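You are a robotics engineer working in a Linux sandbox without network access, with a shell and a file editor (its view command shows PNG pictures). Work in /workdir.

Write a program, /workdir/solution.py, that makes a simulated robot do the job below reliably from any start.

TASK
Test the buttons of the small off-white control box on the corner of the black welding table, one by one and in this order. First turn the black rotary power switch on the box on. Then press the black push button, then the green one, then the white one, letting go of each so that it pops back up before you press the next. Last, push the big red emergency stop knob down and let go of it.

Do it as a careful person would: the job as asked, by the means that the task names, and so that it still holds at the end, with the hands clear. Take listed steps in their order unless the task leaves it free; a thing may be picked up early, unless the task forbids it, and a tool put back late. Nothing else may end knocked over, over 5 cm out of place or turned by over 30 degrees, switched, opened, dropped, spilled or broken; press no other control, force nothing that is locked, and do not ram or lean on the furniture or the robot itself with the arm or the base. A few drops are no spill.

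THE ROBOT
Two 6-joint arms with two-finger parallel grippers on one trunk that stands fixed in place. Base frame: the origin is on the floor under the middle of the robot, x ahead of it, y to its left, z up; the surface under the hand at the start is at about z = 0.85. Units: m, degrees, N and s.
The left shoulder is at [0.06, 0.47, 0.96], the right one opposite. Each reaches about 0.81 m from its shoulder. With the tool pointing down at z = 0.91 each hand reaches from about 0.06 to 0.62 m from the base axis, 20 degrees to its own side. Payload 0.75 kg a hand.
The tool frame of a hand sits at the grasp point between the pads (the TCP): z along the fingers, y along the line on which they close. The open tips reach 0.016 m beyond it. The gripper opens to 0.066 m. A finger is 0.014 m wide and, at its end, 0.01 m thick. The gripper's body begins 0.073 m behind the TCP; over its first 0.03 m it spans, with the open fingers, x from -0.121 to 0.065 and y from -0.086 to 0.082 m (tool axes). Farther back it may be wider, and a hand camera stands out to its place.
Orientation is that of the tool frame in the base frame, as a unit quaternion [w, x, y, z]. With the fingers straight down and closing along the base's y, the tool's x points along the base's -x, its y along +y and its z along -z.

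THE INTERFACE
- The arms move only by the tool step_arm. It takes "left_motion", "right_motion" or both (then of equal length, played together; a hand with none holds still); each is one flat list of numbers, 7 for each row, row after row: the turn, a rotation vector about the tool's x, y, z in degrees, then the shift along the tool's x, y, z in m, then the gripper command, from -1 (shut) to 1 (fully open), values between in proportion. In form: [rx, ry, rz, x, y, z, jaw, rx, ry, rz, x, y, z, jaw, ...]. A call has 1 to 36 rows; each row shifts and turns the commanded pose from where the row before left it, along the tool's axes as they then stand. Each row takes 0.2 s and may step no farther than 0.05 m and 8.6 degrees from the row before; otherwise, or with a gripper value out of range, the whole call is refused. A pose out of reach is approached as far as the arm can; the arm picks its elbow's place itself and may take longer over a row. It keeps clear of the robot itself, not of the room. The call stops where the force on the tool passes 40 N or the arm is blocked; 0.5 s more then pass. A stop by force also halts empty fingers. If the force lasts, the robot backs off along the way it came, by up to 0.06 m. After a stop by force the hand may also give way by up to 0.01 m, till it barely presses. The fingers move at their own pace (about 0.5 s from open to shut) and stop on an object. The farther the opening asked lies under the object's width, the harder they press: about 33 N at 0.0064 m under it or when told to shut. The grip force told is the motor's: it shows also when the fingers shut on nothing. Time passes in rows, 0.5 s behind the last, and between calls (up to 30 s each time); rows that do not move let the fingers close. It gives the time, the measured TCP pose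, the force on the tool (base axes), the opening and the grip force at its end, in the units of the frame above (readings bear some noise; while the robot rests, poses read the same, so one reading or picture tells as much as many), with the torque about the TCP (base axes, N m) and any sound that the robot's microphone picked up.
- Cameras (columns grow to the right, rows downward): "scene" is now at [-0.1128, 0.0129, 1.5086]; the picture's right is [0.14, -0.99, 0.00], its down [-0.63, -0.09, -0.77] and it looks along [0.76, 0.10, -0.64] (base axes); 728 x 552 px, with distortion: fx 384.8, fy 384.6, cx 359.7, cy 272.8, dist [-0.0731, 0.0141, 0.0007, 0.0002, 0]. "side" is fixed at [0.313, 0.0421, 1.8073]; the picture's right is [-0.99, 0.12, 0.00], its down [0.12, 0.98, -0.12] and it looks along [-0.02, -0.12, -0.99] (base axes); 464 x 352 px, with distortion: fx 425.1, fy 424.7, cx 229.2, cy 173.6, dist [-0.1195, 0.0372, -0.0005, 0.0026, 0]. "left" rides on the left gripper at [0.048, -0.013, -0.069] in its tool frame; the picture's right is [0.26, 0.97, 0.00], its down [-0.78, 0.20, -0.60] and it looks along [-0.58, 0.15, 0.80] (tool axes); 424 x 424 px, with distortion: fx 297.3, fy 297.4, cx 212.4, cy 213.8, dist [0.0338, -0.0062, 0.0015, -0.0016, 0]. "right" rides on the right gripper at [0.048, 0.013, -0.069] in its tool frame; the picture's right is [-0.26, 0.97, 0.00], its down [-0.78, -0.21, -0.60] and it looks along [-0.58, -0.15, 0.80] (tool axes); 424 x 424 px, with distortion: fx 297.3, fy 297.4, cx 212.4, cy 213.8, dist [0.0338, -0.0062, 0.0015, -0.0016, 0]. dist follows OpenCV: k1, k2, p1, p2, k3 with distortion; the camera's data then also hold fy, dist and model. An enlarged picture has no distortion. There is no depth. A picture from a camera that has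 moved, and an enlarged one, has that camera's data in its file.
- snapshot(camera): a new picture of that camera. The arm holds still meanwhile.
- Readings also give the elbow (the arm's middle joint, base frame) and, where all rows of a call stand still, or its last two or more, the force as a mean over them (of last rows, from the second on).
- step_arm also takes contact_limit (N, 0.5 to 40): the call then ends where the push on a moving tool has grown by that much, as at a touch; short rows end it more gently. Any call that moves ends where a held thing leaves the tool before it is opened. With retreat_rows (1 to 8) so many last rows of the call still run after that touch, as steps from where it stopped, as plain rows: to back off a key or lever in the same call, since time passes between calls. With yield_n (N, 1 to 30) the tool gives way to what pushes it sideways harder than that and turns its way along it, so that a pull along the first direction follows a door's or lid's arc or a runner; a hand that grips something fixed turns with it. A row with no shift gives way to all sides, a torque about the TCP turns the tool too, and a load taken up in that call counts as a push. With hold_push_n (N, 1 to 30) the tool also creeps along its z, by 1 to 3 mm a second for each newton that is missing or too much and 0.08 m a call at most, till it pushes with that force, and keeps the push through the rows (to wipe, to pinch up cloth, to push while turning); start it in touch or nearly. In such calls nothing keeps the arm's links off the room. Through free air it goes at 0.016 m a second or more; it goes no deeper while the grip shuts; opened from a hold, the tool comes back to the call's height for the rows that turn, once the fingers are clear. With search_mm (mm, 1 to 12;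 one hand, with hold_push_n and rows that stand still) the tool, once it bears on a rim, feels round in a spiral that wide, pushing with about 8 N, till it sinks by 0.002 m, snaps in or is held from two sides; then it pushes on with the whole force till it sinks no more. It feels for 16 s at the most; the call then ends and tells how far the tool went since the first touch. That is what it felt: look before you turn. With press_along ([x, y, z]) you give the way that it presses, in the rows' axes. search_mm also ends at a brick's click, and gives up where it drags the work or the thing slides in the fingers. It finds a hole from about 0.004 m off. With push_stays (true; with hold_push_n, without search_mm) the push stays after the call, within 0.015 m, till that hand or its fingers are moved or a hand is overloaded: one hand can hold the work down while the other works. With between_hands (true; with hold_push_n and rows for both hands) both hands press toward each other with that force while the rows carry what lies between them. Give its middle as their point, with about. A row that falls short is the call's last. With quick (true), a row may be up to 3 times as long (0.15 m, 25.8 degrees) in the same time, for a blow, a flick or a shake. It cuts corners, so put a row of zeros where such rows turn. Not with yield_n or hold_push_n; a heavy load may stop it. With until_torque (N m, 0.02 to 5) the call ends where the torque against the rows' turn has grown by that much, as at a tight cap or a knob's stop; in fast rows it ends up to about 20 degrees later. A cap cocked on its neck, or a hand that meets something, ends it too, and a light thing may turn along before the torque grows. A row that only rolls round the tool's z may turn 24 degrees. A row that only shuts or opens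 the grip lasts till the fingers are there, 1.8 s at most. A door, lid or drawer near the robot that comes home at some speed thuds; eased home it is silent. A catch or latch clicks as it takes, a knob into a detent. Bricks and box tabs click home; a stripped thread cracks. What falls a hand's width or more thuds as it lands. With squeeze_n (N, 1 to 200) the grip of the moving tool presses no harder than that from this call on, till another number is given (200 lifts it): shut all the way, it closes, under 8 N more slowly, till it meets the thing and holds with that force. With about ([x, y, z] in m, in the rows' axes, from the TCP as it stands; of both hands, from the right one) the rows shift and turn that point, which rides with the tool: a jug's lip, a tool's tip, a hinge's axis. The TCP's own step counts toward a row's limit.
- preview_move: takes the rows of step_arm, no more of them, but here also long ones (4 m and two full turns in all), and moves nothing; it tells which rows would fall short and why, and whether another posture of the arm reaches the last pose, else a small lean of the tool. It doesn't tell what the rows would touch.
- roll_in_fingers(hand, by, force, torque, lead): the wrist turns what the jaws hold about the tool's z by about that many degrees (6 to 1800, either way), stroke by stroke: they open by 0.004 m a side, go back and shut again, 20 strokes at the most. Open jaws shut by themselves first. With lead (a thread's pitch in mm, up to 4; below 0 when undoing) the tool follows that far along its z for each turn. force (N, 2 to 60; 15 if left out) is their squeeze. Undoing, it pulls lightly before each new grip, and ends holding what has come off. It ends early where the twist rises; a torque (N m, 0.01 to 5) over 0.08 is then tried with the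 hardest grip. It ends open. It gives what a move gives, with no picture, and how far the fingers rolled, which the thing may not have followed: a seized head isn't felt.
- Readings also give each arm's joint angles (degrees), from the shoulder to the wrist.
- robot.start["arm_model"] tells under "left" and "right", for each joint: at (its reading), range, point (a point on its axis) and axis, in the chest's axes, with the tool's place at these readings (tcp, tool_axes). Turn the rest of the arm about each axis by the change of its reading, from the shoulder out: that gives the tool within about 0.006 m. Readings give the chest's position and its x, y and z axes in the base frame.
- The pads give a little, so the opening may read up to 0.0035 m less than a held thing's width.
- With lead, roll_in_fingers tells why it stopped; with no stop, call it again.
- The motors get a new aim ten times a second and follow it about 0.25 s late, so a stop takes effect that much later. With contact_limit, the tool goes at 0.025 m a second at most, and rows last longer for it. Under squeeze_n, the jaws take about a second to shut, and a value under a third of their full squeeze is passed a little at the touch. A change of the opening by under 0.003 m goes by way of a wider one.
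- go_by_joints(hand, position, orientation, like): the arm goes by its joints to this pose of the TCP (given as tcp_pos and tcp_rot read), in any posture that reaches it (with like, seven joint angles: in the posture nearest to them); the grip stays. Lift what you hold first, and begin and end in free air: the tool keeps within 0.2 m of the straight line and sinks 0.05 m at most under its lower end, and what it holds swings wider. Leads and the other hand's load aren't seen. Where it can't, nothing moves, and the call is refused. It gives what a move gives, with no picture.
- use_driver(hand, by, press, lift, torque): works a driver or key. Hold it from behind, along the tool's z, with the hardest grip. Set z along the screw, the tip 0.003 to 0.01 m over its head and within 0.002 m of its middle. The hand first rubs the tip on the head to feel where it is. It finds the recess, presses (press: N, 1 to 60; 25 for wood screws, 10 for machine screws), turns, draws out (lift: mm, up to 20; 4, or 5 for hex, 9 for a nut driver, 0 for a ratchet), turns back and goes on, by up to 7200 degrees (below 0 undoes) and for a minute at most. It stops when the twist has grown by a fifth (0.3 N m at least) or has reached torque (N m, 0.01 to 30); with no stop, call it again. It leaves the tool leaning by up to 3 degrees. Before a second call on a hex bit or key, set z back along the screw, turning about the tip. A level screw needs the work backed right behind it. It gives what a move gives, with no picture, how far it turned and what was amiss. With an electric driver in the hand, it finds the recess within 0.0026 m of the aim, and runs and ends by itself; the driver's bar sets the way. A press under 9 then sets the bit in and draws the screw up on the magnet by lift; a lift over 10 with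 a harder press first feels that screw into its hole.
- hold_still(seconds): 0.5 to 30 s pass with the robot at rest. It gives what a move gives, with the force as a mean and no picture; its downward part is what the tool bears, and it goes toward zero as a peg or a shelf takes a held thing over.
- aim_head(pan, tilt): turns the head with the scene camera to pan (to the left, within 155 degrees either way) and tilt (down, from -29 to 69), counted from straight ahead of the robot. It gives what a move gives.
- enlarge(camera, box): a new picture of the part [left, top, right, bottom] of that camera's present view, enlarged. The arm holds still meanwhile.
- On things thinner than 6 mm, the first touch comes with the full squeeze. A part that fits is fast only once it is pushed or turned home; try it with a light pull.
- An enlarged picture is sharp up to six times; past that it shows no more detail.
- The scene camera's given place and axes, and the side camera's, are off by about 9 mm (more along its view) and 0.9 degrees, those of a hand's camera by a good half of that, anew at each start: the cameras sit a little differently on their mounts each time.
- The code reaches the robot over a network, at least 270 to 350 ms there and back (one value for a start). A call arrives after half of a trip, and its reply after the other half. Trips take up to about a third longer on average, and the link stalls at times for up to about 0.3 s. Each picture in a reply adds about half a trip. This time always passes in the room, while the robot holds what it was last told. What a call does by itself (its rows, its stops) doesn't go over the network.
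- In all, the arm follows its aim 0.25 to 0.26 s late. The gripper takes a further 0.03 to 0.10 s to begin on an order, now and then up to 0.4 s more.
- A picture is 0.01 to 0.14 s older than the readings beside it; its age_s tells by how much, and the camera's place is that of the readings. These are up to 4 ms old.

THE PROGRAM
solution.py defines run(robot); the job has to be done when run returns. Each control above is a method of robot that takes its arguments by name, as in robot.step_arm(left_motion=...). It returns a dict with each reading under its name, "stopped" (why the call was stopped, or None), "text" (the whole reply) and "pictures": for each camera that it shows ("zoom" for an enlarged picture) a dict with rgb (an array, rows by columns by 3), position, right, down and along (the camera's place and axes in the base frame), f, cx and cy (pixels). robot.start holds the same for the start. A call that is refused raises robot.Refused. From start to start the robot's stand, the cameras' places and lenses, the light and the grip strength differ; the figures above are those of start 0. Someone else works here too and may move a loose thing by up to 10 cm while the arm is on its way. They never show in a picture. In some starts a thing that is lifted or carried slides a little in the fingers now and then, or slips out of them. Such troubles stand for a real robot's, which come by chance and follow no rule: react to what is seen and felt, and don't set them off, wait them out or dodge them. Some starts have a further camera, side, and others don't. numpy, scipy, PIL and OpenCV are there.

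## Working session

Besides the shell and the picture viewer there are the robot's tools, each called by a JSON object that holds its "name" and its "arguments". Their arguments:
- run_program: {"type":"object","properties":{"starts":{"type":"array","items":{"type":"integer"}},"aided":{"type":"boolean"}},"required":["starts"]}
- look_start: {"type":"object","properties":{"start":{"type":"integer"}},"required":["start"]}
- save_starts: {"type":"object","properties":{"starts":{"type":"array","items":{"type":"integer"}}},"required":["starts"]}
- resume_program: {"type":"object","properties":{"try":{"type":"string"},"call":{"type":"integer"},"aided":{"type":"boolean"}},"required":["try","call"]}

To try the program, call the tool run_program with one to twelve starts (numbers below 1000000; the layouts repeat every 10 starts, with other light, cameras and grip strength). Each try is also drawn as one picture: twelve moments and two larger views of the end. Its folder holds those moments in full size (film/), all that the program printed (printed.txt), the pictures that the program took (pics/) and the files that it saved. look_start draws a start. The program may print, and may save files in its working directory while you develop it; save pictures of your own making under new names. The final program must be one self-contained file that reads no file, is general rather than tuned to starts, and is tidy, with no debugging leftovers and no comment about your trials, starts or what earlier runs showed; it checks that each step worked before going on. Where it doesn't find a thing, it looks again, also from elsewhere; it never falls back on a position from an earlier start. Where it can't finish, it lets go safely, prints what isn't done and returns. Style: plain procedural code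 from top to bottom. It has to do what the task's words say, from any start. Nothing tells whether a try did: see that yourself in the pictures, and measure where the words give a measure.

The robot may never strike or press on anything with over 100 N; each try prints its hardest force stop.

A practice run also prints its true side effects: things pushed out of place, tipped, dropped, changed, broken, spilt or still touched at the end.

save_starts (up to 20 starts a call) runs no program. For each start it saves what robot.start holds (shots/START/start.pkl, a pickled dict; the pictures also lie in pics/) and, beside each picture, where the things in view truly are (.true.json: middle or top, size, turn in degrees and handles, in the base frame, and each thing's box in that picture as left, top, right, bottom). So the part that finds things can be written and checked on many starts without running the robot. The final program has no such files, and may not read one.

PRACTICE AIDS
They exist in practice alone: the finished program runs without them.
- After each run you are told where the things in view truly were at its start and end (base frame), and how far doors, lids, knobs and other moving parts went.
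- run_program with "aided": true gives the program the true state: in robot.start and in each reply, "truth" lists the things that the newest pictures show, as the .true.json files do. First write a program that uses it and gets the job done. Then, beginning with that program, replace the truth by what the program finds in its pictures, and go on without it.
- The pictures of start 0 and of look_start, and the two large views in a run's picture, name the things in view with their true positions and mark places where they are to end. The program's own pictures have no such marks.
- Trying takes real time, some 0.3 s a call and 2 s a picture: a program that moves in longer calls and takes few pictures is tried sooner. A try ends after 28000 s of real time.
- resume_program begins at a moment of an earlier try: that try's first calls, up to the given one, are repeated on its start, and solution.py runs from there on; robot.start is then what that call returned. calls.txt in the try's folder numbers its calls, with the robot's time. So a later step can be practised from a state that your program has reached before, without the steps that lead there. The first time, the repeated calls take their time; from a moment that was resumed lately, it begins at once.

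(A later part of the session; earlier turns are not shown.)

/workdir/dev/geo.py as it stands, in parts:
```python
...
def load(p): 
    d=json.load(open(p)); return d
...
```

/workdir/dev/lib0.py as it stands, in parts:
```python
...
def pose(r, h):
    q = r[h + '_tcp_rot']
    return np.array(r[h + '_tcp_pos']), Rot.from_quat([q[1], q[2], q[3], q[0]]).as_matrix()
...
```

View /workdir/pics/a.png

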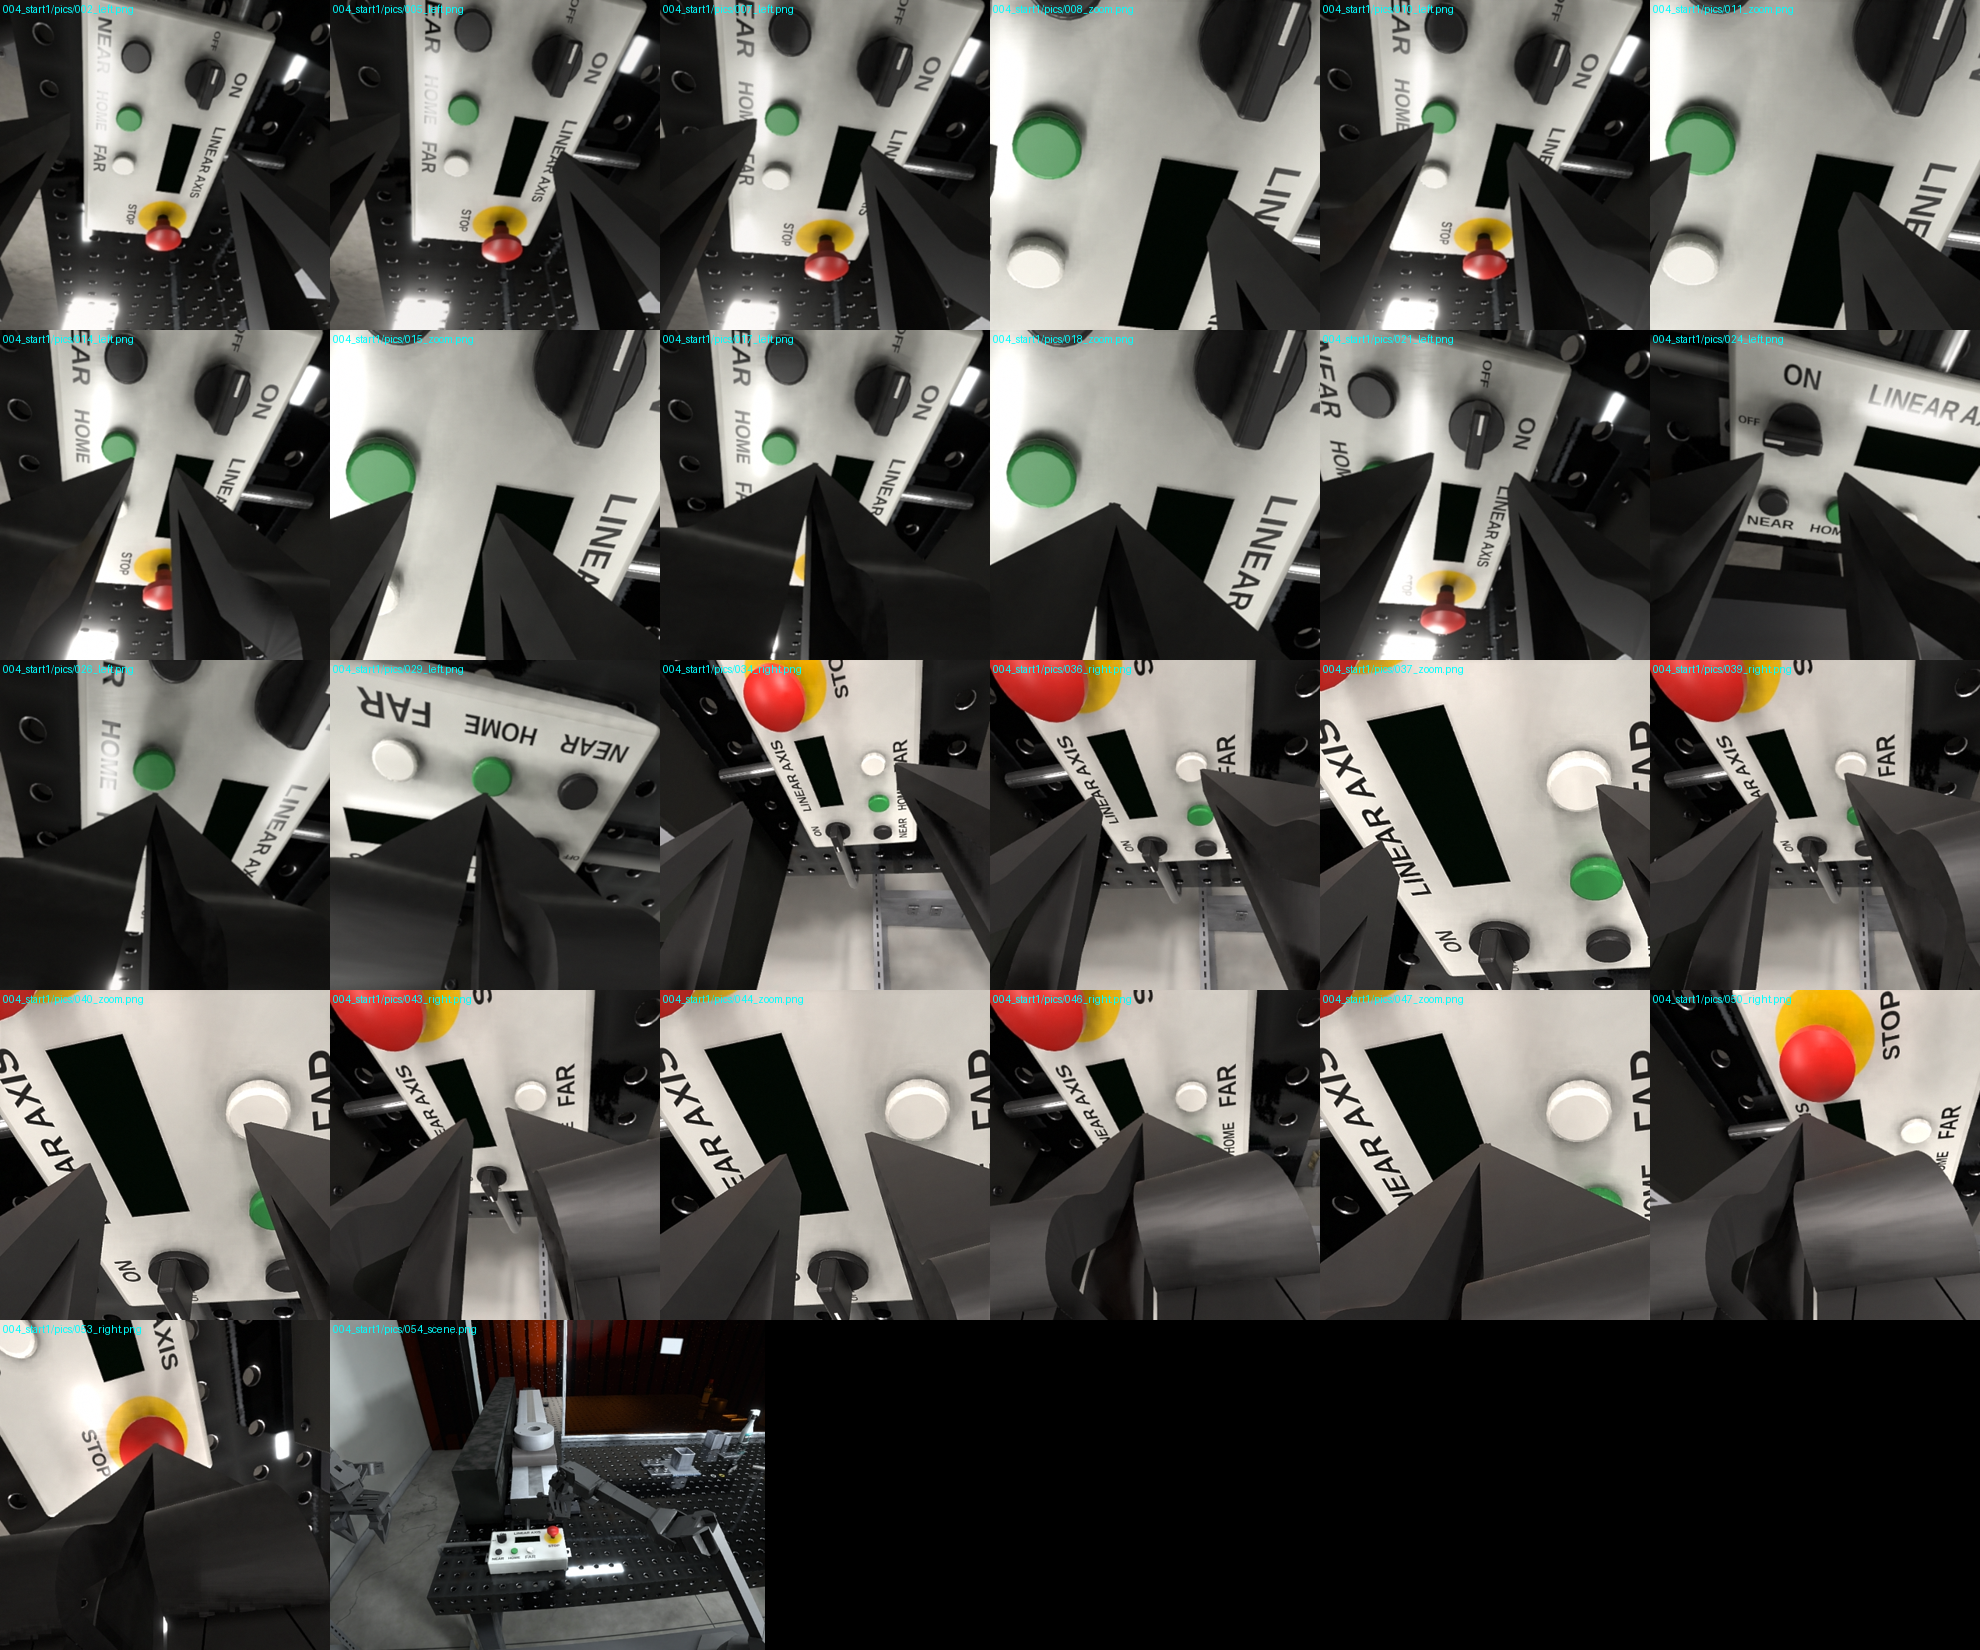

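```bash
cd /workdir; cat > dev/vis.py <<'EOF'
import numpy as np, cv2
from scipy.spatial.transform import Rotation as Rot
from scipy.ndimage import map_coordinates

def ring(x, y, r, z, n=24):
    a = np.linspace(0, 2 * np.pi, n, endpoint=False)
    return np.c_[x + r * np.cos(a), y + r * np.sin(a), np.full(n, z)]
def slab(x0, x1, y0, y1, z):
    return np.array([[x0, y0, z], [x1, y0, z], [x1, y1, z], [x0, y1, z]])
P0 = dict(bx0=-0.095, bx1=0.045, by0=-0.21, by1=0.04, dx0=-0.014, dx1=0.014, dy0=-0.1275, dy1=-0.0425, dz=0.0005, yr=0.03,
          br=0.011, bz0=0.002, bz1=0.0075, sr=0.015, sz0=0.001, sz1=0.005, bl=0.016, bt=0.0035, bh=0.024, kr=0.02, kz0=0.026, kz1=0.03, kz2=0.038)
def parts(p, turn=0):
    o = {}
    o['case'] = np.vstack([slab(p['bx0'] + .003, p['bx1'] - .003, p['by0'] + .003, p['by1'] - .003, 0), slab(p['bx0'], p['bx1'], p['by0'], p['by1'], -0.003), slab(p['bx0'], p['bx1'], p['by0'], p['by1'], -0.054)])
    o['display'] = slab(p['dx0'], p['dx1'], p['dy0'], p['dy1'], p['dz'])
    o['yellow'] = ring(0, -0.172, p['yr'], 0)
    o['black'] = np.vstack([ring(-0.055, 0.007, p['br'], z) for z in (p['bz0'], p['bz1'])])
    o['green'] = np.vstack([ring(-0.055, -0.043, p['br'], z) for z in (p['bz0'], p['bz1'])])
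    o['base'] = np.vstack([ring(0, 0, p['sr'], z) for z in (p['sz0'], p['sz1'])])
    o['blade'] = np.vstack([slab(-p['bt'], p['bt'], -p['bl'], p['bl'], z) for z in (p['sz1'], p['bh'])]) @ Rot.from_euler('z', -turn, degrees=True).as_matrix().T
    o['knob'] = np.vstack([ring(0, -0.172, p['kr'], z) for z in (p['kz0'], p['kz1'])] + [ring(0, -0.172, p['kr'] * np.cos(a), p['kz1'] + (p['kz2'] - p['kz1']) * np.sin(a)) for a in (0.4, 0.8, 1.2)])
    return o
def prep(pic):
    K = np.array([[pic['f'], 0, pic['cx']], [0, pic.get('fy', pic['f']), pic['cy']], [0, 0, 1]])
    rgb = np.ascontiguousarray(pic['rgb'])
    if 'dist' in pic: rgb = cv2.undistort(rgb, K, np.array(pic['dist'], float))
    R = Rot.from_matrix(np.array([pic['right'], pic['down'], pic['along']]).T).as_matrix()
    w = cv2.GaussianBlur(rgb.min(2).astype(np.float32), (0, 0), 0.8)
    return dict(rgb=rgb, K=K, R=R, p=np.array(pic['position']), w=w)
def proj(v, R, t, X):
    C = X @ R.T + t
    return (C[:, :2] / np.maximum(C[:, 2:], 0.01)) * [v['K'][0, 0], v['K'][1, 1]] + v['K'][:2, 2]
def outline(v, R, t, model, step=5):
    H, W = v['w'].shape
    hulls = {}
    for k, X in model.items():
        uv = proj(v, R, t, X).astype(np.float32)
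        i = cv2.convexHull(uv, returnPoints=False)[:, 0]
        hulls[k] = (i, uv[i])
    out = []
    for k, (i, uv) in hulls.items():
        j = np.roll(i, -1)
        L = np.linalg.norm(np.roll(uv, -1, 0) - uv, axis=1)
        s = np.arange(0, L.sum(), step)
        c = np.r_[0, np.cumsum(L)]
        e = np.clip(np.searchsorted(c, s, 'right') - 1, 0, len(i) - 1)
        a = (s - c[e]) / np.maximum(L[e], 1e-6)
        d = (np.roll(uv, -1, 0) - uv)[e] / np.maximum(L[e], 1e-6)[:, None]
        n = np.c_[d[:, 1], -d[:, 0]]
        X = model[k][i[e]] * (1 - a[:, None]) + model[k][j[e]] * a[:, None]
        q = proj(v, R, t, X)
        ok = (q[:, 0] > 4) & (q[:, 0] < W - 5) & (q[:, 1] > 4) & (q[:, 1] < H - 5)
        if 'mask' in v:
            ok[ok] = v['mask'][q[ok, 1].astype(int), q[ok, 0].astype(int)] == 0
        for k2, (_, uv2) in hulls.items():
            if k2 not in (k, 'case'):
                ok[ok] = [cv2.pointPolygonTest(uv2, (float(x), float(y)), True) < -3 for x, y in q[ok]]
        out += [(k, i[e][m], j[e][m], a[m], X[m], n[m] * (-1 if k == 'case' else 1)) for m in np.nonzero(ok)[0]]
    return out
def seek(v, q, n, reach):
    s = np.arange(-reach - 1, reach + 1.01, 1.0)
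    pts = q[:, None] + n[:, None] * s[None, :, None]
    prof = map_coordinates(v['w'], [pts[..., 1], pts[..., 0]], order=1, mode='nearest')
    g = (prof[:, 2:] - prof[:, :-2]); s = s[1:-1]
    b = (g * (1 - 0.5 * (s / reach) ** 2)).argmax(1); r = np.arange(len(q)); bb = np.clip(b, 1, len(s) - 2)
    den = g[r, bb - 1] - 2 * g[r, bb] + g[r, bb + 1]
    off = np.clip(0.5 * (g[r, bb - 1] - g[r, bb + 1]) / np.minimum(den, -1e-3), -1, 1)
    return s[bb] + off, g[r, b]
def fit(v, R, t, model, reaches=(30, 20, 12, 8, 5, 3, 3)):
    for reach in reaches:
        o = outline(v, R, t, model)
        if len(o) < 12: return R, t, 0, o, None
        X = np.array([e[4] for e in o]); n = np.array([e[5] for e in o])
        q = proj(v, R, t, X); d, g = seek(v, q, n, reach)
        goal = q + n * d[:, None]; w0 = np.clip(g / 25, 0, 1) * np.array([0.3 if e[0] == 'case' else 1 for e in o])
        for it in range(4):
            C = X @ R.T + t; f = v['K'][0, 0]
            e = ((goal - proj(v, R, t, X)) * n).sum(1)
            G = np.c_[n * f / C[:, 2:], -(n * C[:, :2]).sum(1) * f / C[:, 2] ** 2]
            J = np.c_[np.cross(C, G), G]
            w = w0 / (1 + (e / (0.25 * reach + 0.3)) ** 2)
            x = np.linalg.solve(J.T @ (J * w[:, None]) + np.diag([1 / .1 ** 2] * 3 + [1 / .02 ** 2] * 3) * reach, J.T @ (w * e))
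            dR = Rot.from_rotvec(x[:3]).as_matrix(); R, t = dR @ R, dR @ t + x[3:]
    e = ((goal - proj(v, R, t, X)) * n).sum(1)
    good = (abs(e) < 1.5) & (g > 12)
    return R, t, good.mean(), o, (goal, good)
def finger_mask(v, Rt, pt, width):
    m = np.zeros(v['w'].shape, np.uint8)
    for s in (-1, 1):
        X = np.array([[0.002, 0, .018], [-0.004, 0, .018], [0.003, .004, .017], [.013, 0, -.02], [.013, .03, -.02], [-.02, 0, -.02], [-.02, .03, -.02], [0.02, 0.0, -0.05], [0.02, 0.04, -0.05], [-0.03, 0, -0.05], [-0.03, 0.04, -0.05]])
        X[:, 1] = s * (X[:, 1] + width / 2)
        uv = proj(v, v['R'].T, -v['R'].T @ v['p'], X @ Rt.T + pt)
        cv2.fillConvexPoly(m, cv2.convexHull(uv.astype(np.int32)), 1)
    return cv2.dilate(m, np.ones((15, 15), np.uint8))
def draw(v, R, t, o, res):
    im = v['rgb'].copy()
    if 'mask' in v: cv2.drawContours(im, cv2.findContours(v['mask'], 1, 2)[0], -1, (0, 128, 255), 1)
    if res is not None:
        q = proj(v, R, t, np.array([e[4] for e in o]))
        for a, g in zip(q, res[1]): cv2.circle(im, tuple((a * 16).astype(int)), 16, (0, 255, 0) if g else (255, 0, 255), -1, cv2.LINE_AA, 4)
    return im
EOF
cat > dev/t1.py <<'EOF'
import sys; sys.path.insert(0,'dev')
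from vis import *
from lib0 import pose
import pickle, time
from PIL import Image
np.set_printoptions(precision=1,suppress=True,linewidth=200)
model=parts(P0); ims=[]; res=[]
for st in range(4):
    L=pickle.load(open(f'runs/004_start{st}/log.pkl','rb'))
    sw=np.array([[.44,.055,.906],[.49,.1055,.906],[.44,.1055,.906],[.44,.055,.906]][st])
    for k,e in enumerate(L):
        if e['zoom']: continue
        v=prep(e['pic']); h=e['hand']; pt,Rt=pose(e['r'],h)
        v['mask']=finger_mask(v,Rt,pt,e['r'][h+'_width'])
        R=v['R'].T; t=R@(sw-v['p']); best=None
        for a in (0,-.1,.1):
            for b in (0,-.1,.1):
                dR=Rot.from_rotvec([a,b,0]).as_matrix()
                f=fit(v,dR@R,dR@t,model)
                if best is None or f[2]>best[2]: best=f
                if best[2]>0.8: break
            if best[2]>0.8: break
        R,t,qual,o,rs=best
        Rc=R.T; pc=sw-Rc@t; dR=Rc@v['R'].T
        tip=pt+Rt@[0,0,.016]; tip2=pc+dR@(tip-v['p'])
        print(st,k,h,'q %.2f'%qual,len(o),'rot',np.degrees(Rot.from_matrix(dR).as_rotvec()),'cam',1000*(pc-v['p']),'tip',1000*(tip2-tip))
        res.append((st,k,v,R,t,qual))
        if st==0: ims.append(draw(v,R,t,o,rs))
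pickle.dump(res,open('dev/fits.pkl','wb'))
while len(ims)%5: ims.append(ims[0]*0)
Image.fromarray(np.vstack([np.hstack(ims[i:i+5]) for i in range(0,len(ims),5)])).save('pics/a.png')
EOF
time python3 dev/t1.py
```

```text
0 0 left q 0.71 325 rot [ 2.4 -0.   0.2] cam [ 0.4 -0.4  3. ] tip [0.6 3.1 1.1]
0 1 left q 0.67 343 rot [ 2.5 -0.3  0.2] cam [-0.1 -0.8  3.3] tip [0.5 2.9 1.4]
0 2 left q 0.72 299 rot [2.4 0.  0. ] cam [ 0.8 -0.5  3.1] tip [0.7 3.  1.2]
0 4 left q 0.73 265 rot [2.3 0.1 0.1] cam [ 1.2 -0.4  2.7] tip [1.1 3.1 0.8]
0 6 left q 0.72 186 rot [ 2.1  0.2 -0.1] cam [1.4 0.3 2.5] tip [1.1 3.5 0.8]
0 8 left q 0.79 170 rot [ 3.1 -0.  -0.3] cam [ 0.8 -2.2  2.9] tip [0.6 2.4 0.5]
0 10 left q 0.52 285 rot [2.3 0.3 0.7] cam [0.2 0.5 2.6] tip [0.4 4.1 0.7]
0 11 left q 0.67 201 rot [3.3 0.9 0.8] cam [ 1.1 -0.3 -0.5] tip [-0.1  3.8 -0.3]
0 12 left q 0.76 163 rot [ 3.8 -0.4  0.1] cam [-0.3 -2.9  3.2] tip [0.4 2.9 0.4]
0 13 left q 0.91 164 rot [ 0.7 -0.9 -0.2] cam [-1.5  4.3  1.8] tip [-0.1  5.1  2.8]
0 14 right q 0.84 239 rot [ 0.6 -0.1 -0. ] cam [-6.  -7.5  3.3] tip [-5.8 -6.7  4. ]
0 15 right q 0.74 251 rot [ 0.4  0.3 -0.1] cam [-4.4 -6.6  4.5] tip [-4.7 -6.1  4.8]
0 17 right q 0.69 212 rot [ 0.7  0.5 -0.1] cam [-3.9 -7.1  4.5] tip [-4.4 -6.4  5. ]
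0 19 right q 0.64 176 rot [ 1.2  1.8 -0.8] cam [-1.3 -8.   5.9] tip [-2.5 -6.9  6.5]
0 21 right q 0.72 166 rot [ 2.3  2.5 -0.9] cam [  0.5 -10.6   6.2] tip [-1.4 -8.3  7.7]
0 23 right q 0.91 135 rot [ 1.  -0.6  0.7] cam [-5.5 -8.   2.4] tip [-5.5 -6.4  3.8]
0 24 right q 0.85 170 rot [ 4.1  0.3 -2.3] cam [ 4.9 -5.7  9.9] tip [3.3 0.9 7.9]
1 0 left q 0.74 318 rot [-0.3 -2.6 -3.2] cam [ 3.2  2.  -0.7] tip [4.5 0.9 0.1]
1 1 left q 0.74 330 rot [-0.2 -2.5 -3.3] cam [ 3.9  1.4 -0.2] tip [4.9 0.3 0.6]
1 2 left q 0.67 291 rot [-0.3 -2.4 -3.3] cam [ 3.9  1.6 -0.6] tip [4.8 0.5 0.2]
1 4 left q 0.69 253 rot [-0.3 -2.4 -3.2] cam [ 4.   1.9 -0.6] tip [4.8 0.7 0.2]
1 6 left q 0.63 205 rot [-0.4 -2.  -2.5] cam [ 4.6  2.2 -0.2] tip [5.5 1.1 0.6]
1 8 left q 0.81 170 rot [ 0.6 -2.4 -3.5] cam [ 4.1 -0.3 -0.1] tip [ 4.8 -0.2 -0.1]
1 10 left q 0.59 269 rot [-0.3 -2.  -3.2] cam [ 4.9  2.5 -1.4] tip [ 5.3  1.4 -0.7]
1 11 left q 0.76 224 rot [-0.6  0.  -2.6] cam [  7.7 -10.2  -0.8] tip [ 7.2 -8.9 -0.7]
1 12 left q 0.59 167 rot [-0.  -2.7 -2.6] cam [ 2.  -0.5 -2.2] tip [ 4.1 -1.1 -1.7]
1 13 left q 0.97 147 rot [-0.4 -2.5 -3.5] cam [-11.4   4.5  -1.4] tip [-6.8  1.   0.6]
1 14 right q 0.80 245 rot [ 2.2 -0.5  0.7] cam [-5.7 -3.6  1.5] tip [-5.8 -0.5  4.2]
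1 15 right q 0.68 261 rot [ 1.6 -0.1  0.4] cam [-5.  -2.1  4.6] tip [-5.3  0.1  6.4]
1 17 right q 0.66 215 rot [1.8 0.6 0.4] cam [-3.3 -2.5  4.8] tip [-4.4 -0.   6.6]
1 19 right q 0.66 212 rot [1.5 4.6 0.4] cam [ 8.7 24.2 11. ] tip [ 2.6 26.2 10.8]
1 21 right q 0.74 169 rot [ 4.   2.7 -0.3] cam [ 2.  -6.6  5.7] tip [-0.9 -1.9  9.1]
1 23 right q 0.92 116 rot [ 3.3 -1.2  1.2] cam [-5.8 -5.8 -0.1] tip [-5.7 -1.2  4.1]
1 24 right q 0.81 174 rot [ 4.3  0.9 -1.9] cam [ 6.1 -7.8  8.3] tip [ 3.7 -0.9  6. ]
2 0 left q 0.75 330 rot [ 0.   2.4 -0.9] cam [ 9.4  1.8 -4. ] tip [ 5.   1.7 -4.4]
2 1 left q 0.76 345 rot [ 0.1  2.5 -0.9] cam [ 9.3  1.8 -4. ] tip [ 4.9  1.8 -4.6]
2 2 left q 0.70 296 rot [ 0.1  2.6 -0.8] cam [ 9.6  1.8 -4. ] tip [ 5.2  1.8 -4.5]
2 4 left q 0.71 255 rot [ 0.1  2.5 -0.8] cam [ 9.5  1.5 -4.3] tip [ 5.1  1.5 -4.8]
2 6 left q 0.74 192 rot [ 0.1  2.6 -0.9] cam [ 9.6  1.6 -4.4] tip [ 5.   1.5 -4.9]
2 8 left q 0.82 174 rot [ 0.9  2.6 -1.1] cam [ 9.7 -0.5 -3.9] tip [ 4.9  0.7 -5.2]
2 10 left q 0.61 267 rot [-0.1  2.8 -0.7] cam [10.5  1.9 -4.7] tip [ 5.7  1.6 -5.1]
2 11 left q 0.71 205 rot [0.2 2.2 0.2] cam [ 3.2 -3.7 -7.3] tip [ 0.1 -3.6 -5.5]
2 12 left q 0.74 164 rot [ 1.6  2.3 -0.8] cam [ 8.9 -0.7 -3.4] tip [ 4.8  1.6 -5. ]
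2 13 left q 0.96 156 rot [-2.3  1.9 -1. ] cam [ 1.7 13.1 -1.2] tip [-1.   8.8 -3.1]
2 14 right q 0.80 249 rot [ 2.7  0.5 -2.7] cam [-2.8 -2.5 -1.5] tip [-0.4 -0.5  1.3]
2 15 right q 0.68 257 rot [ 2.3  1.3 -2.9] cam [-0.7 -1.5  1.2] tip [ 0.9 -0.1  3.1]
2 17 right q 0.61 231 rot [ 2.2  3.3 -3.8] cam [ 3.7 -0.6  4. ] tip [3.9 0.4 5. ]
2 19 right q 0.64 231 rot [ 2.1  5.4 -3. ] cam [11.  27.7  6.7] tip [ 7.7 29.1  6.9]
2 21 right q 0.75 178 rot [ 4.6  3.9 -3.6] cam [ 5.5 -6.1  1.8] tip [ 4.9 -2.1  5.4]
2 23 right q 0.86 107 rot [ 3.2 -0.3 -5.2] cam [-6.4 -1.4 -2.8] tip [-0.3 -0.1  0.8]
2 24 right q 0.79 178 rot [ 4.   1.8 -5.4] cam [ 6.4 -7.9  3.4] tip [ 0.6 -1.4  1.3]
3 0 left q 0.68 331 rot [1.8 0.8 2. ] cam [-4.2  4.7  0.7] tip [-3.7  7.8 -1. ]
3 1 left q 0.66 361 rot [1.8 0.7 2. ] cam [-4.3  4.6  0.4] tip [-3.7  7.7 -1.2]
3 2 left q 0.72 302 rot [1.8 0.9 2. ] cam [-3.9  4.6  0.2] tip [-3.6  7.7 -1.5]
3 4 left q 0.73 264 rot [1.8 0.9 2. ] cam [-4.1  4.6  0.2] tip [-3.8  7.7 -1.5]
3 6 left q 0.72 185 rot [1.7 1.1 1.8] cam [-3.4  4.8  0.4] tip [-3.5  7.6 -1.2]
3 8 left q 0.78 169 rot [2.4 1.  1.5] cam [-3.5  3.3  0.6] tip [-3.7  7.1 -1.5]
3 10 left q 0.56 287 rot [1.7 1.1 2.4] cam [-5.   5.6 -0.4] tip [-4.7  8.6 -2. ]
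3 11 left q 0.59 176 rot [1.5 1.6 3.6] cam [ 4.8 12.4 -4.2] tip [ 3.2 11.4 -3.1]
3 12 left q 0.80 163 rot [2.8 0.3 1.9] cam [-5.   2.8  0.2] tip [-4.1  7.6 -2. ]
3 13 left q 0.90 163 rot [1.2 0.4 2.5] cam [ 0.1 -2.6 -1.6] tip [-1.1  1.2 -1.6]
3 14 right q 0.81 243 rot [ 2.7  1.6 -2.5] cam [-3.4 -4.9  1.3] tip [-2.4 -2.9  3.6]
3 15 right q 0.71 252 rot [ 2.3  2.1 -2.9] cam [-1.9 -3.8  3.1] tip [-1.1 -2.4  4.8]
3 17 right q 0.60 225 rot [ 2.3  4.1 -3.8] cam [ 2.8 -3.4  6.7] tip [ 2.2 -2.4  7.4]
3 19 right q 0.63 193 rot [ 3.4  4.  -3.5] cam [ 2.6 -6.1  5. ] tip [ 2.  -3.6  7. ]
3 21 right q 0.71 180 rot [ 4.3  4.3 -3.5] cam [ 3.7 -8.2  4.6] tip [ 2.6 -4.8  7.6]
3 23 right q 0.92 118 rot [ 3.8  0.9 -2.3] cam [-3.6 -6.4 -0.9] tip [-2.1 -3.   3. ]
3 24 right q 0.81 172 rot [ 5.8  4.1 -4.9] cam [ 10.4 -16.7   5.9] tip [ 1.4 -7.2  3.2]
real	1m2.610s
user	0m59.554s
sys	0m0.978s
```

View /workdir/pics/a.png

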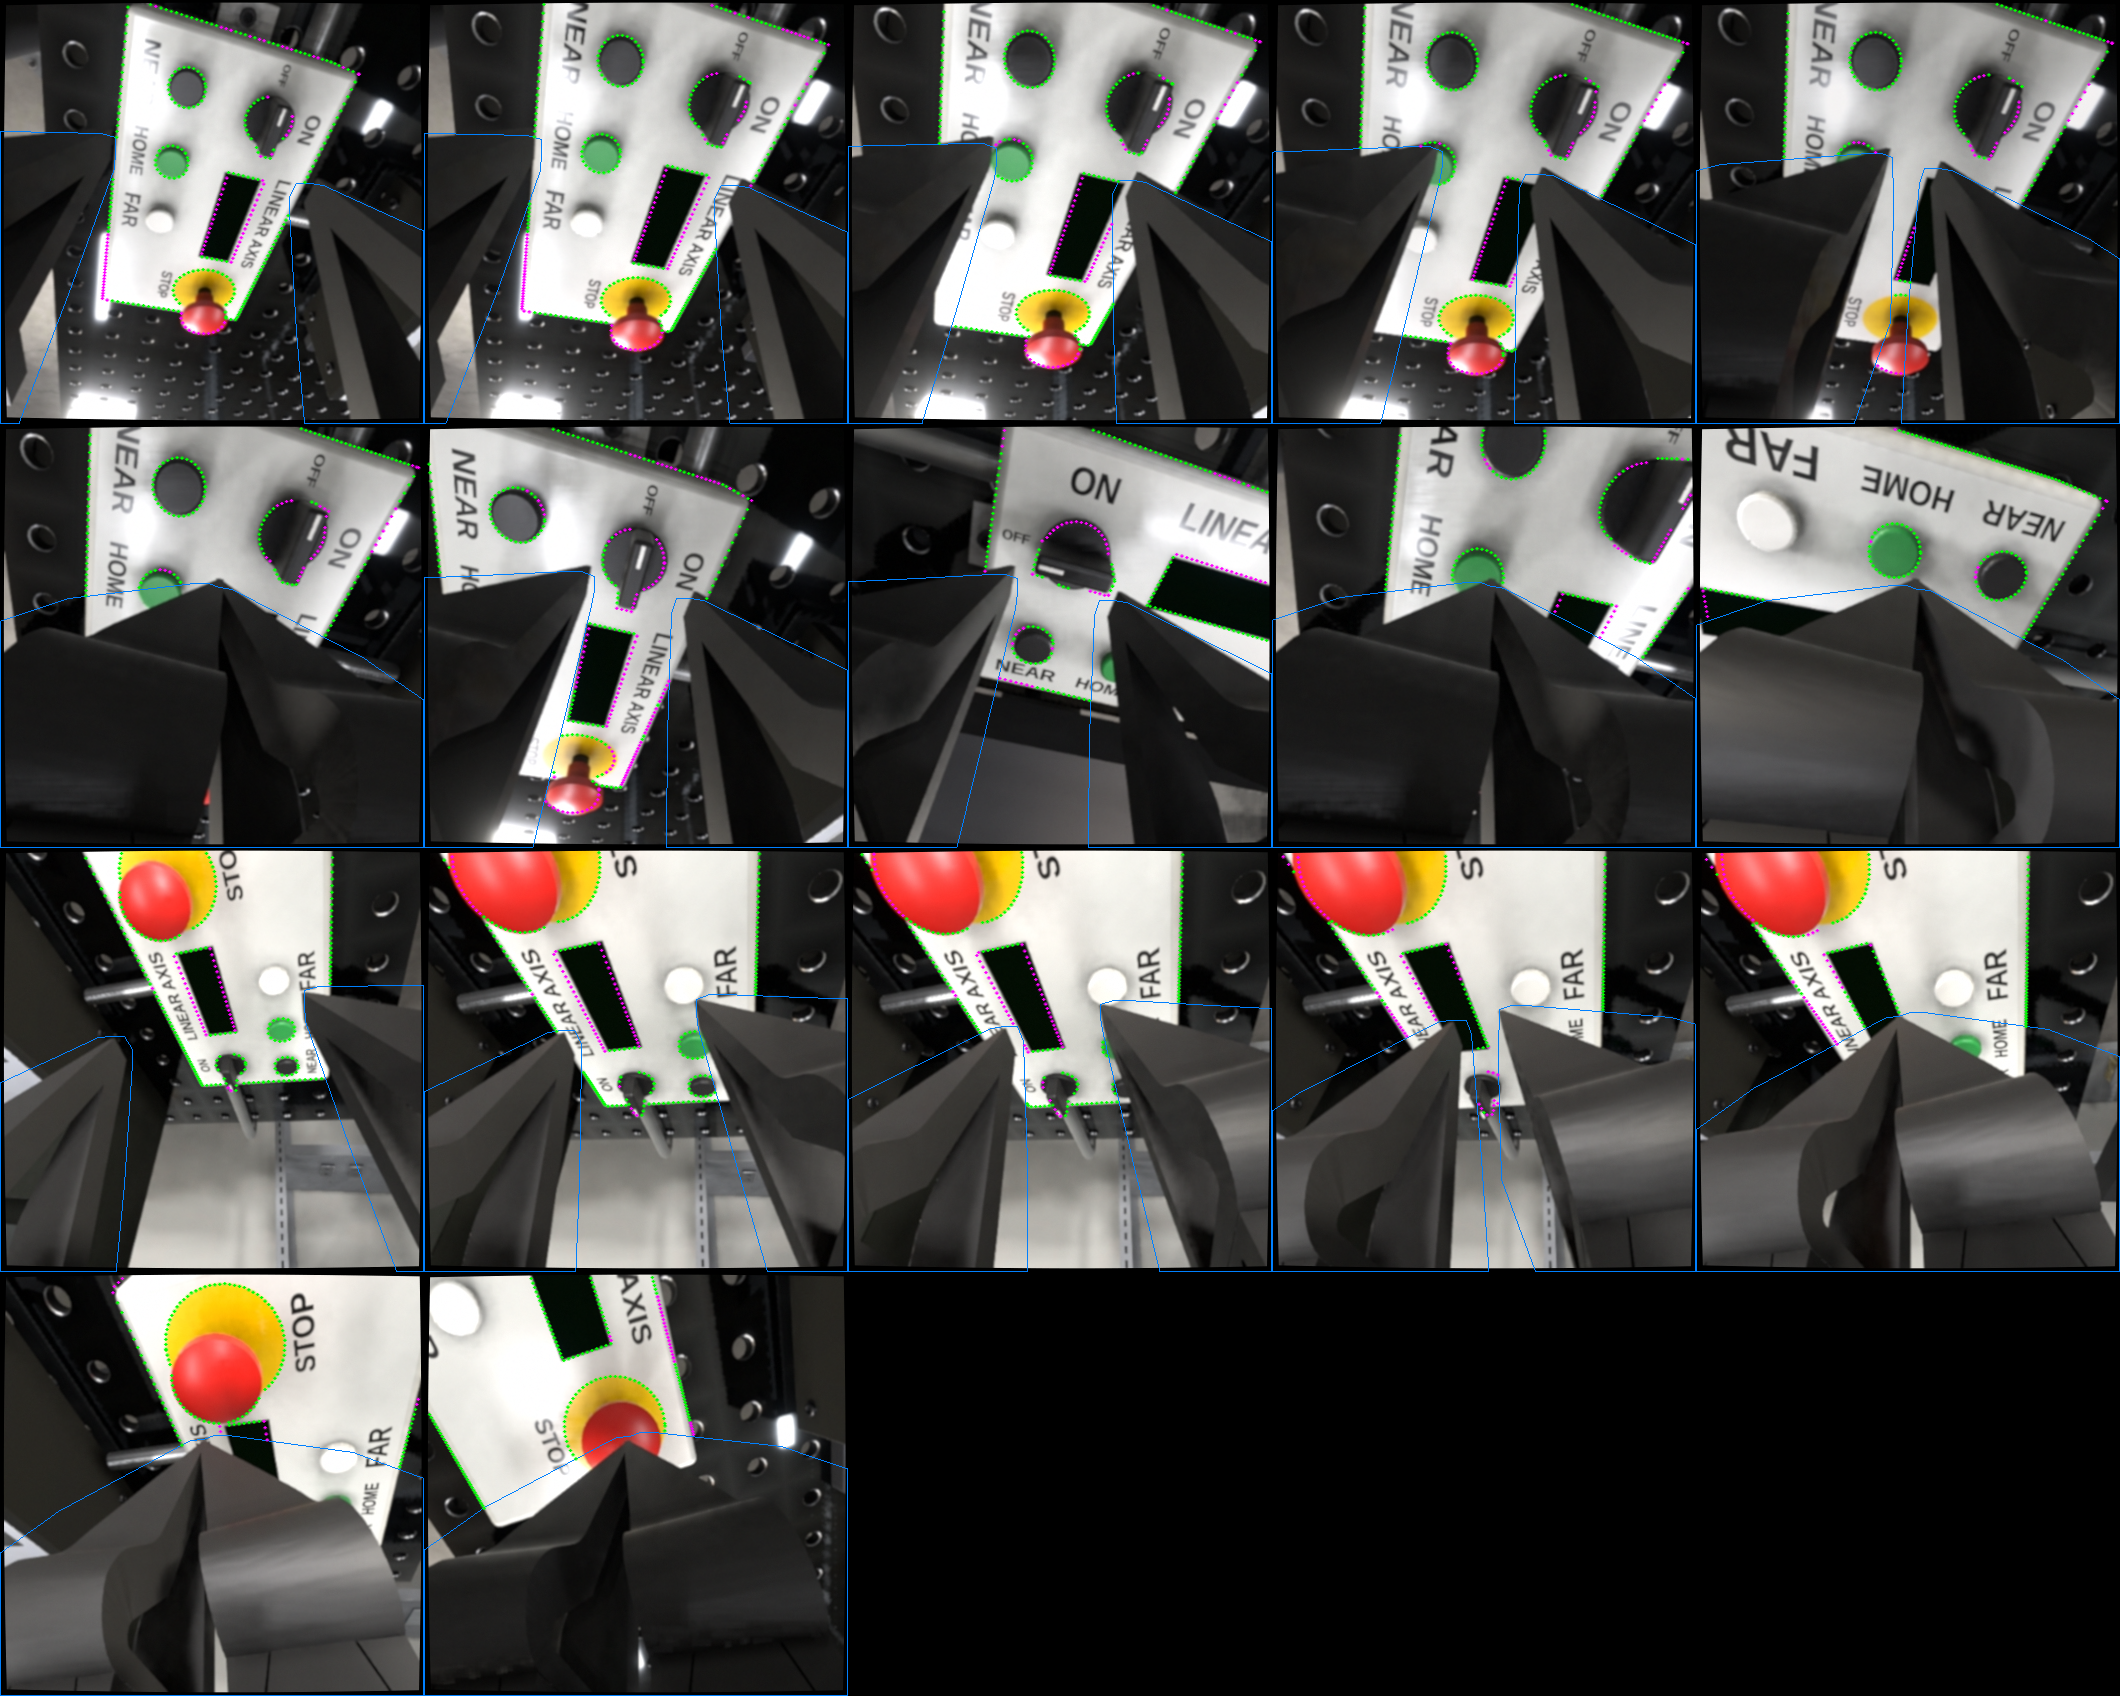

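```bash
cd /workdir; cat > dev/ba.py <<'EOF'
import sys; sys.path.insert(0,'dev')
from vis import *
import pickle, json
from PIL import Image
res=[list(r) for r in pickle.load(open('dev/fits.pkl','rb')) if r[1] not in (19,)]
P=dict(P0); P.update(dx0=-0.016,dx1=0.012)
keys=list(P)
def camparams(v,R,t,X,n):
    C=X@R.T+t; f=v['K'][0,0]
    G=np.c_[n*f/C[:,2:],-(n*C[:,:2]).sum(1)*f/C[:,2]**2]
    return np.c_[np.cross(C,G),G],G
for it in range(8):
    model=parts(P); dm=[parts({**P,k:P[k]+1e-3}) for k in keys]
    A=np.eye(len(keys))*1.0; b=np.zeros(len(keys)); qs=[]
    for r in res:
        st,k,v,R,t,_=r
        R,t,qual,o,rs=fit(v,R,t,model,(6,4,3)); r[3:]=R,t,qual; qs.append(qual)
        if qual<0.55: continue
        X=np.array([e[4] for e in o]); n=np.array([e[5] for e in o]); q=proj(v,R,t,X)
        d,g=seek(v,q,n,4); w=np.clip(g/25,0,1)/(1+(d/1.5)**2)
        Jc,G=camparams(v,R,t,X,n); Gw=G@R
        Jm=np.array([[Gw[m]@((D[e[0]][e[1]]*(1-e[3])+D[e[0]][e[2]]*e[3])-e[4]) for D in dm] for m,e in enumerate(o)])
        Hcc=Jc.T@(Jc*w[:,None]); Hcm=Jc.T@(Jm*w[:,None]); S=np.linalg.solve(Hcc,Hcm)
        A+=Jm.T@(Jm*w[:,None])-Hcm.T@S; b+=Jm.T@(w*d)-S.T@(Jc.T@(w*d))
    A[keys.index('bz1'),keys.index('bz1')]+=1e6
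    x=np.linalg.solve(A+np.eye(len(keys))*20,b)
    for k,d in zip(keys,x): P[k]+=d*1e-3
    print(it,np.mean(qs).round(3),{k:round(float(v)*1000,1) for k,v in P.items()})
pickle.dump(res,open('dev/fits2.pkl','wb')); json.dump(P,open('dev/P.json','w'))
EOF
time python3 dev/ba.py | tail -3
```

```text
5 0.917 {'bx0': -94.7, 'bx1': 45.1, 'by0': -210.0, 'by1': 40.0, 'dx0': -16.5, 'dx1': 11.0, 'dy0': -127.6, 'dy1': -43.0, 'dz': 0.5, 'yr': 30.2, 'br': 10.8, 'bz0': 2.4, 'bz1': 7.5, 'sr': 15.7, 'sz0': 1.4, 'sz1': 6.2, 'bl': 15.4, 'bt': 3.8, 'bh': 24.5, 'kr': 20.0, 'kz0': 26.4, 'kz1': 31.9, 'kz2': 37.3}
6 0.917 {'bx0': -94.7, 'bx1': 45.1, 'by0': -209.9, 'by1': 40.0, 'dx0': -16.5, 'dx1': 11.0, 'dy0': -127.6, 'dy1': -43.0, 'dz': 0.5, 'yr': 30.2, 'br': 10.8, 'bz0': 2.4, 'bz1': 7.5, 'sr': 15.7, 'sz0': 1.4, 'sz1': 6.2, 'bl': 15.4, 'bt': 3.8, 'bh': 24.5, 'kr': 20.0, 'kz0': 26.3, 'kz1': 32.1, 'kz2': 37.1}
7 0.917 {'bx0': -94.7, 'bx1': 45.1, 'by0': -209.9, 'by1': 40.0, 'dx0': -16.5, 'dx1': 11.0, 'dy0': -127.6, 'dy1': -43.0, 'dz': 0.5, 'yr': 30.2, 'br': 10.8, 'bz0': 2.4, 'bz1': 7.5, 'sr': 15.7, 'sz0': 1.4, 'sz1': 6.3, 'bl': 15.4, 'bt': 3.8, 'bh': 24.6, 'kr': 19.9, 'kz0': 26.2, 'kz1': 32.2, 'kz2': 36.8}
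real	0m52.182s
user	0m51.871s
sys	0m0.340s
```

```bash
cd /workdir; cat > dev/t2.py <<'EOF'
import sys; sys.path.insert(0,'dev')
from vis import *
from lib0 import pose
import pickle
from PIL import Image
rows=[]
for ks in ((10,),(12,),(19,)):
  row=[]
  for st in range(4):
    L=pickle.load(open(f'runs/004_start{st}/log.pkl','rb'))
    e=L[ks[0]]; v=prep(e['pic']); h=e['hand']; pt,Rt=pose(e['r'],h); w=e['r'][h+'_width']
    print(st,h,w,Rt.T@(v['p']-pt),v['K'][0,0],v['K'][:2,2])
    uv=proj(v,v['R'].T,-v['R'].T@v['p'],np.array([[0,-w/2,.016],[0,w/2,.016],[0,-w/2,0],[0,w/2,0]])@Rt.T+pt)
    im=cv2.resize(v['rgb'][120:230,130:300],None,fx=3,fy=3,interpolation=cv2.INTER_CUBIC)
    im=(255*(im/255.)**0.6).astype(np.uint8)
    for a in uv: cv2.circle(im,(int((a[0]-130+.5)*3),int((a[1]-120+.5)*3)),2,(255,0,0),-1)
    row.append(im)
  rows.append(np.hstack(row))
Image.fromarray(np.vstack(rows)).save('pics/a.png')
EOF
python3 dev/t2.py
```

```text
0 left 0.0329 [ 0.0474 -0.0123 -0.0689] 297.3 [212.4 213.8]
1 left 0.0332 [ 0.0474 -0.0127 -0.0688] 297.3 [212.4 213.8]
2 left 0.0331 [ 0.0485 -0.0126 -0.0689] 297.3 [212.4 213.8]
3 left 0.0329 [ 0.0481 -0.0119 -0.0688] 297.3 [212.4 213.8]
0 left 0.0001 [ 0.0474 -0.0122 -0.0691] 297.3 [212.4 213.8]
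1 left 0.0001 [ 0.0473 -0.0124 -0.0693] 297.3 [212.4 213.8]
2 left 0.0001 [ 0.0484 -0.0131 -0.0689] 297.3 [212.4 213.8]
3 left 0.0001 [ 0.0478 -0.0126 -0.07  ] 297.3 [212.4 213.8]
0 right 0.0161 [ 0.048   0.0129 -0.0683] 297.3 [212.4 213.8]
1 right 0.0169 [ 0.048   0.0131 -0.0685] 297.3 [212.4 213.8]
2 right 0.0173 [ 0.0484  0.0122 -0.0682] 297.3 [212.4 213.8]
3 right 0.017 [ 0.0486  0.013  -0.0686] 297.3 [212.4 213.8]
```

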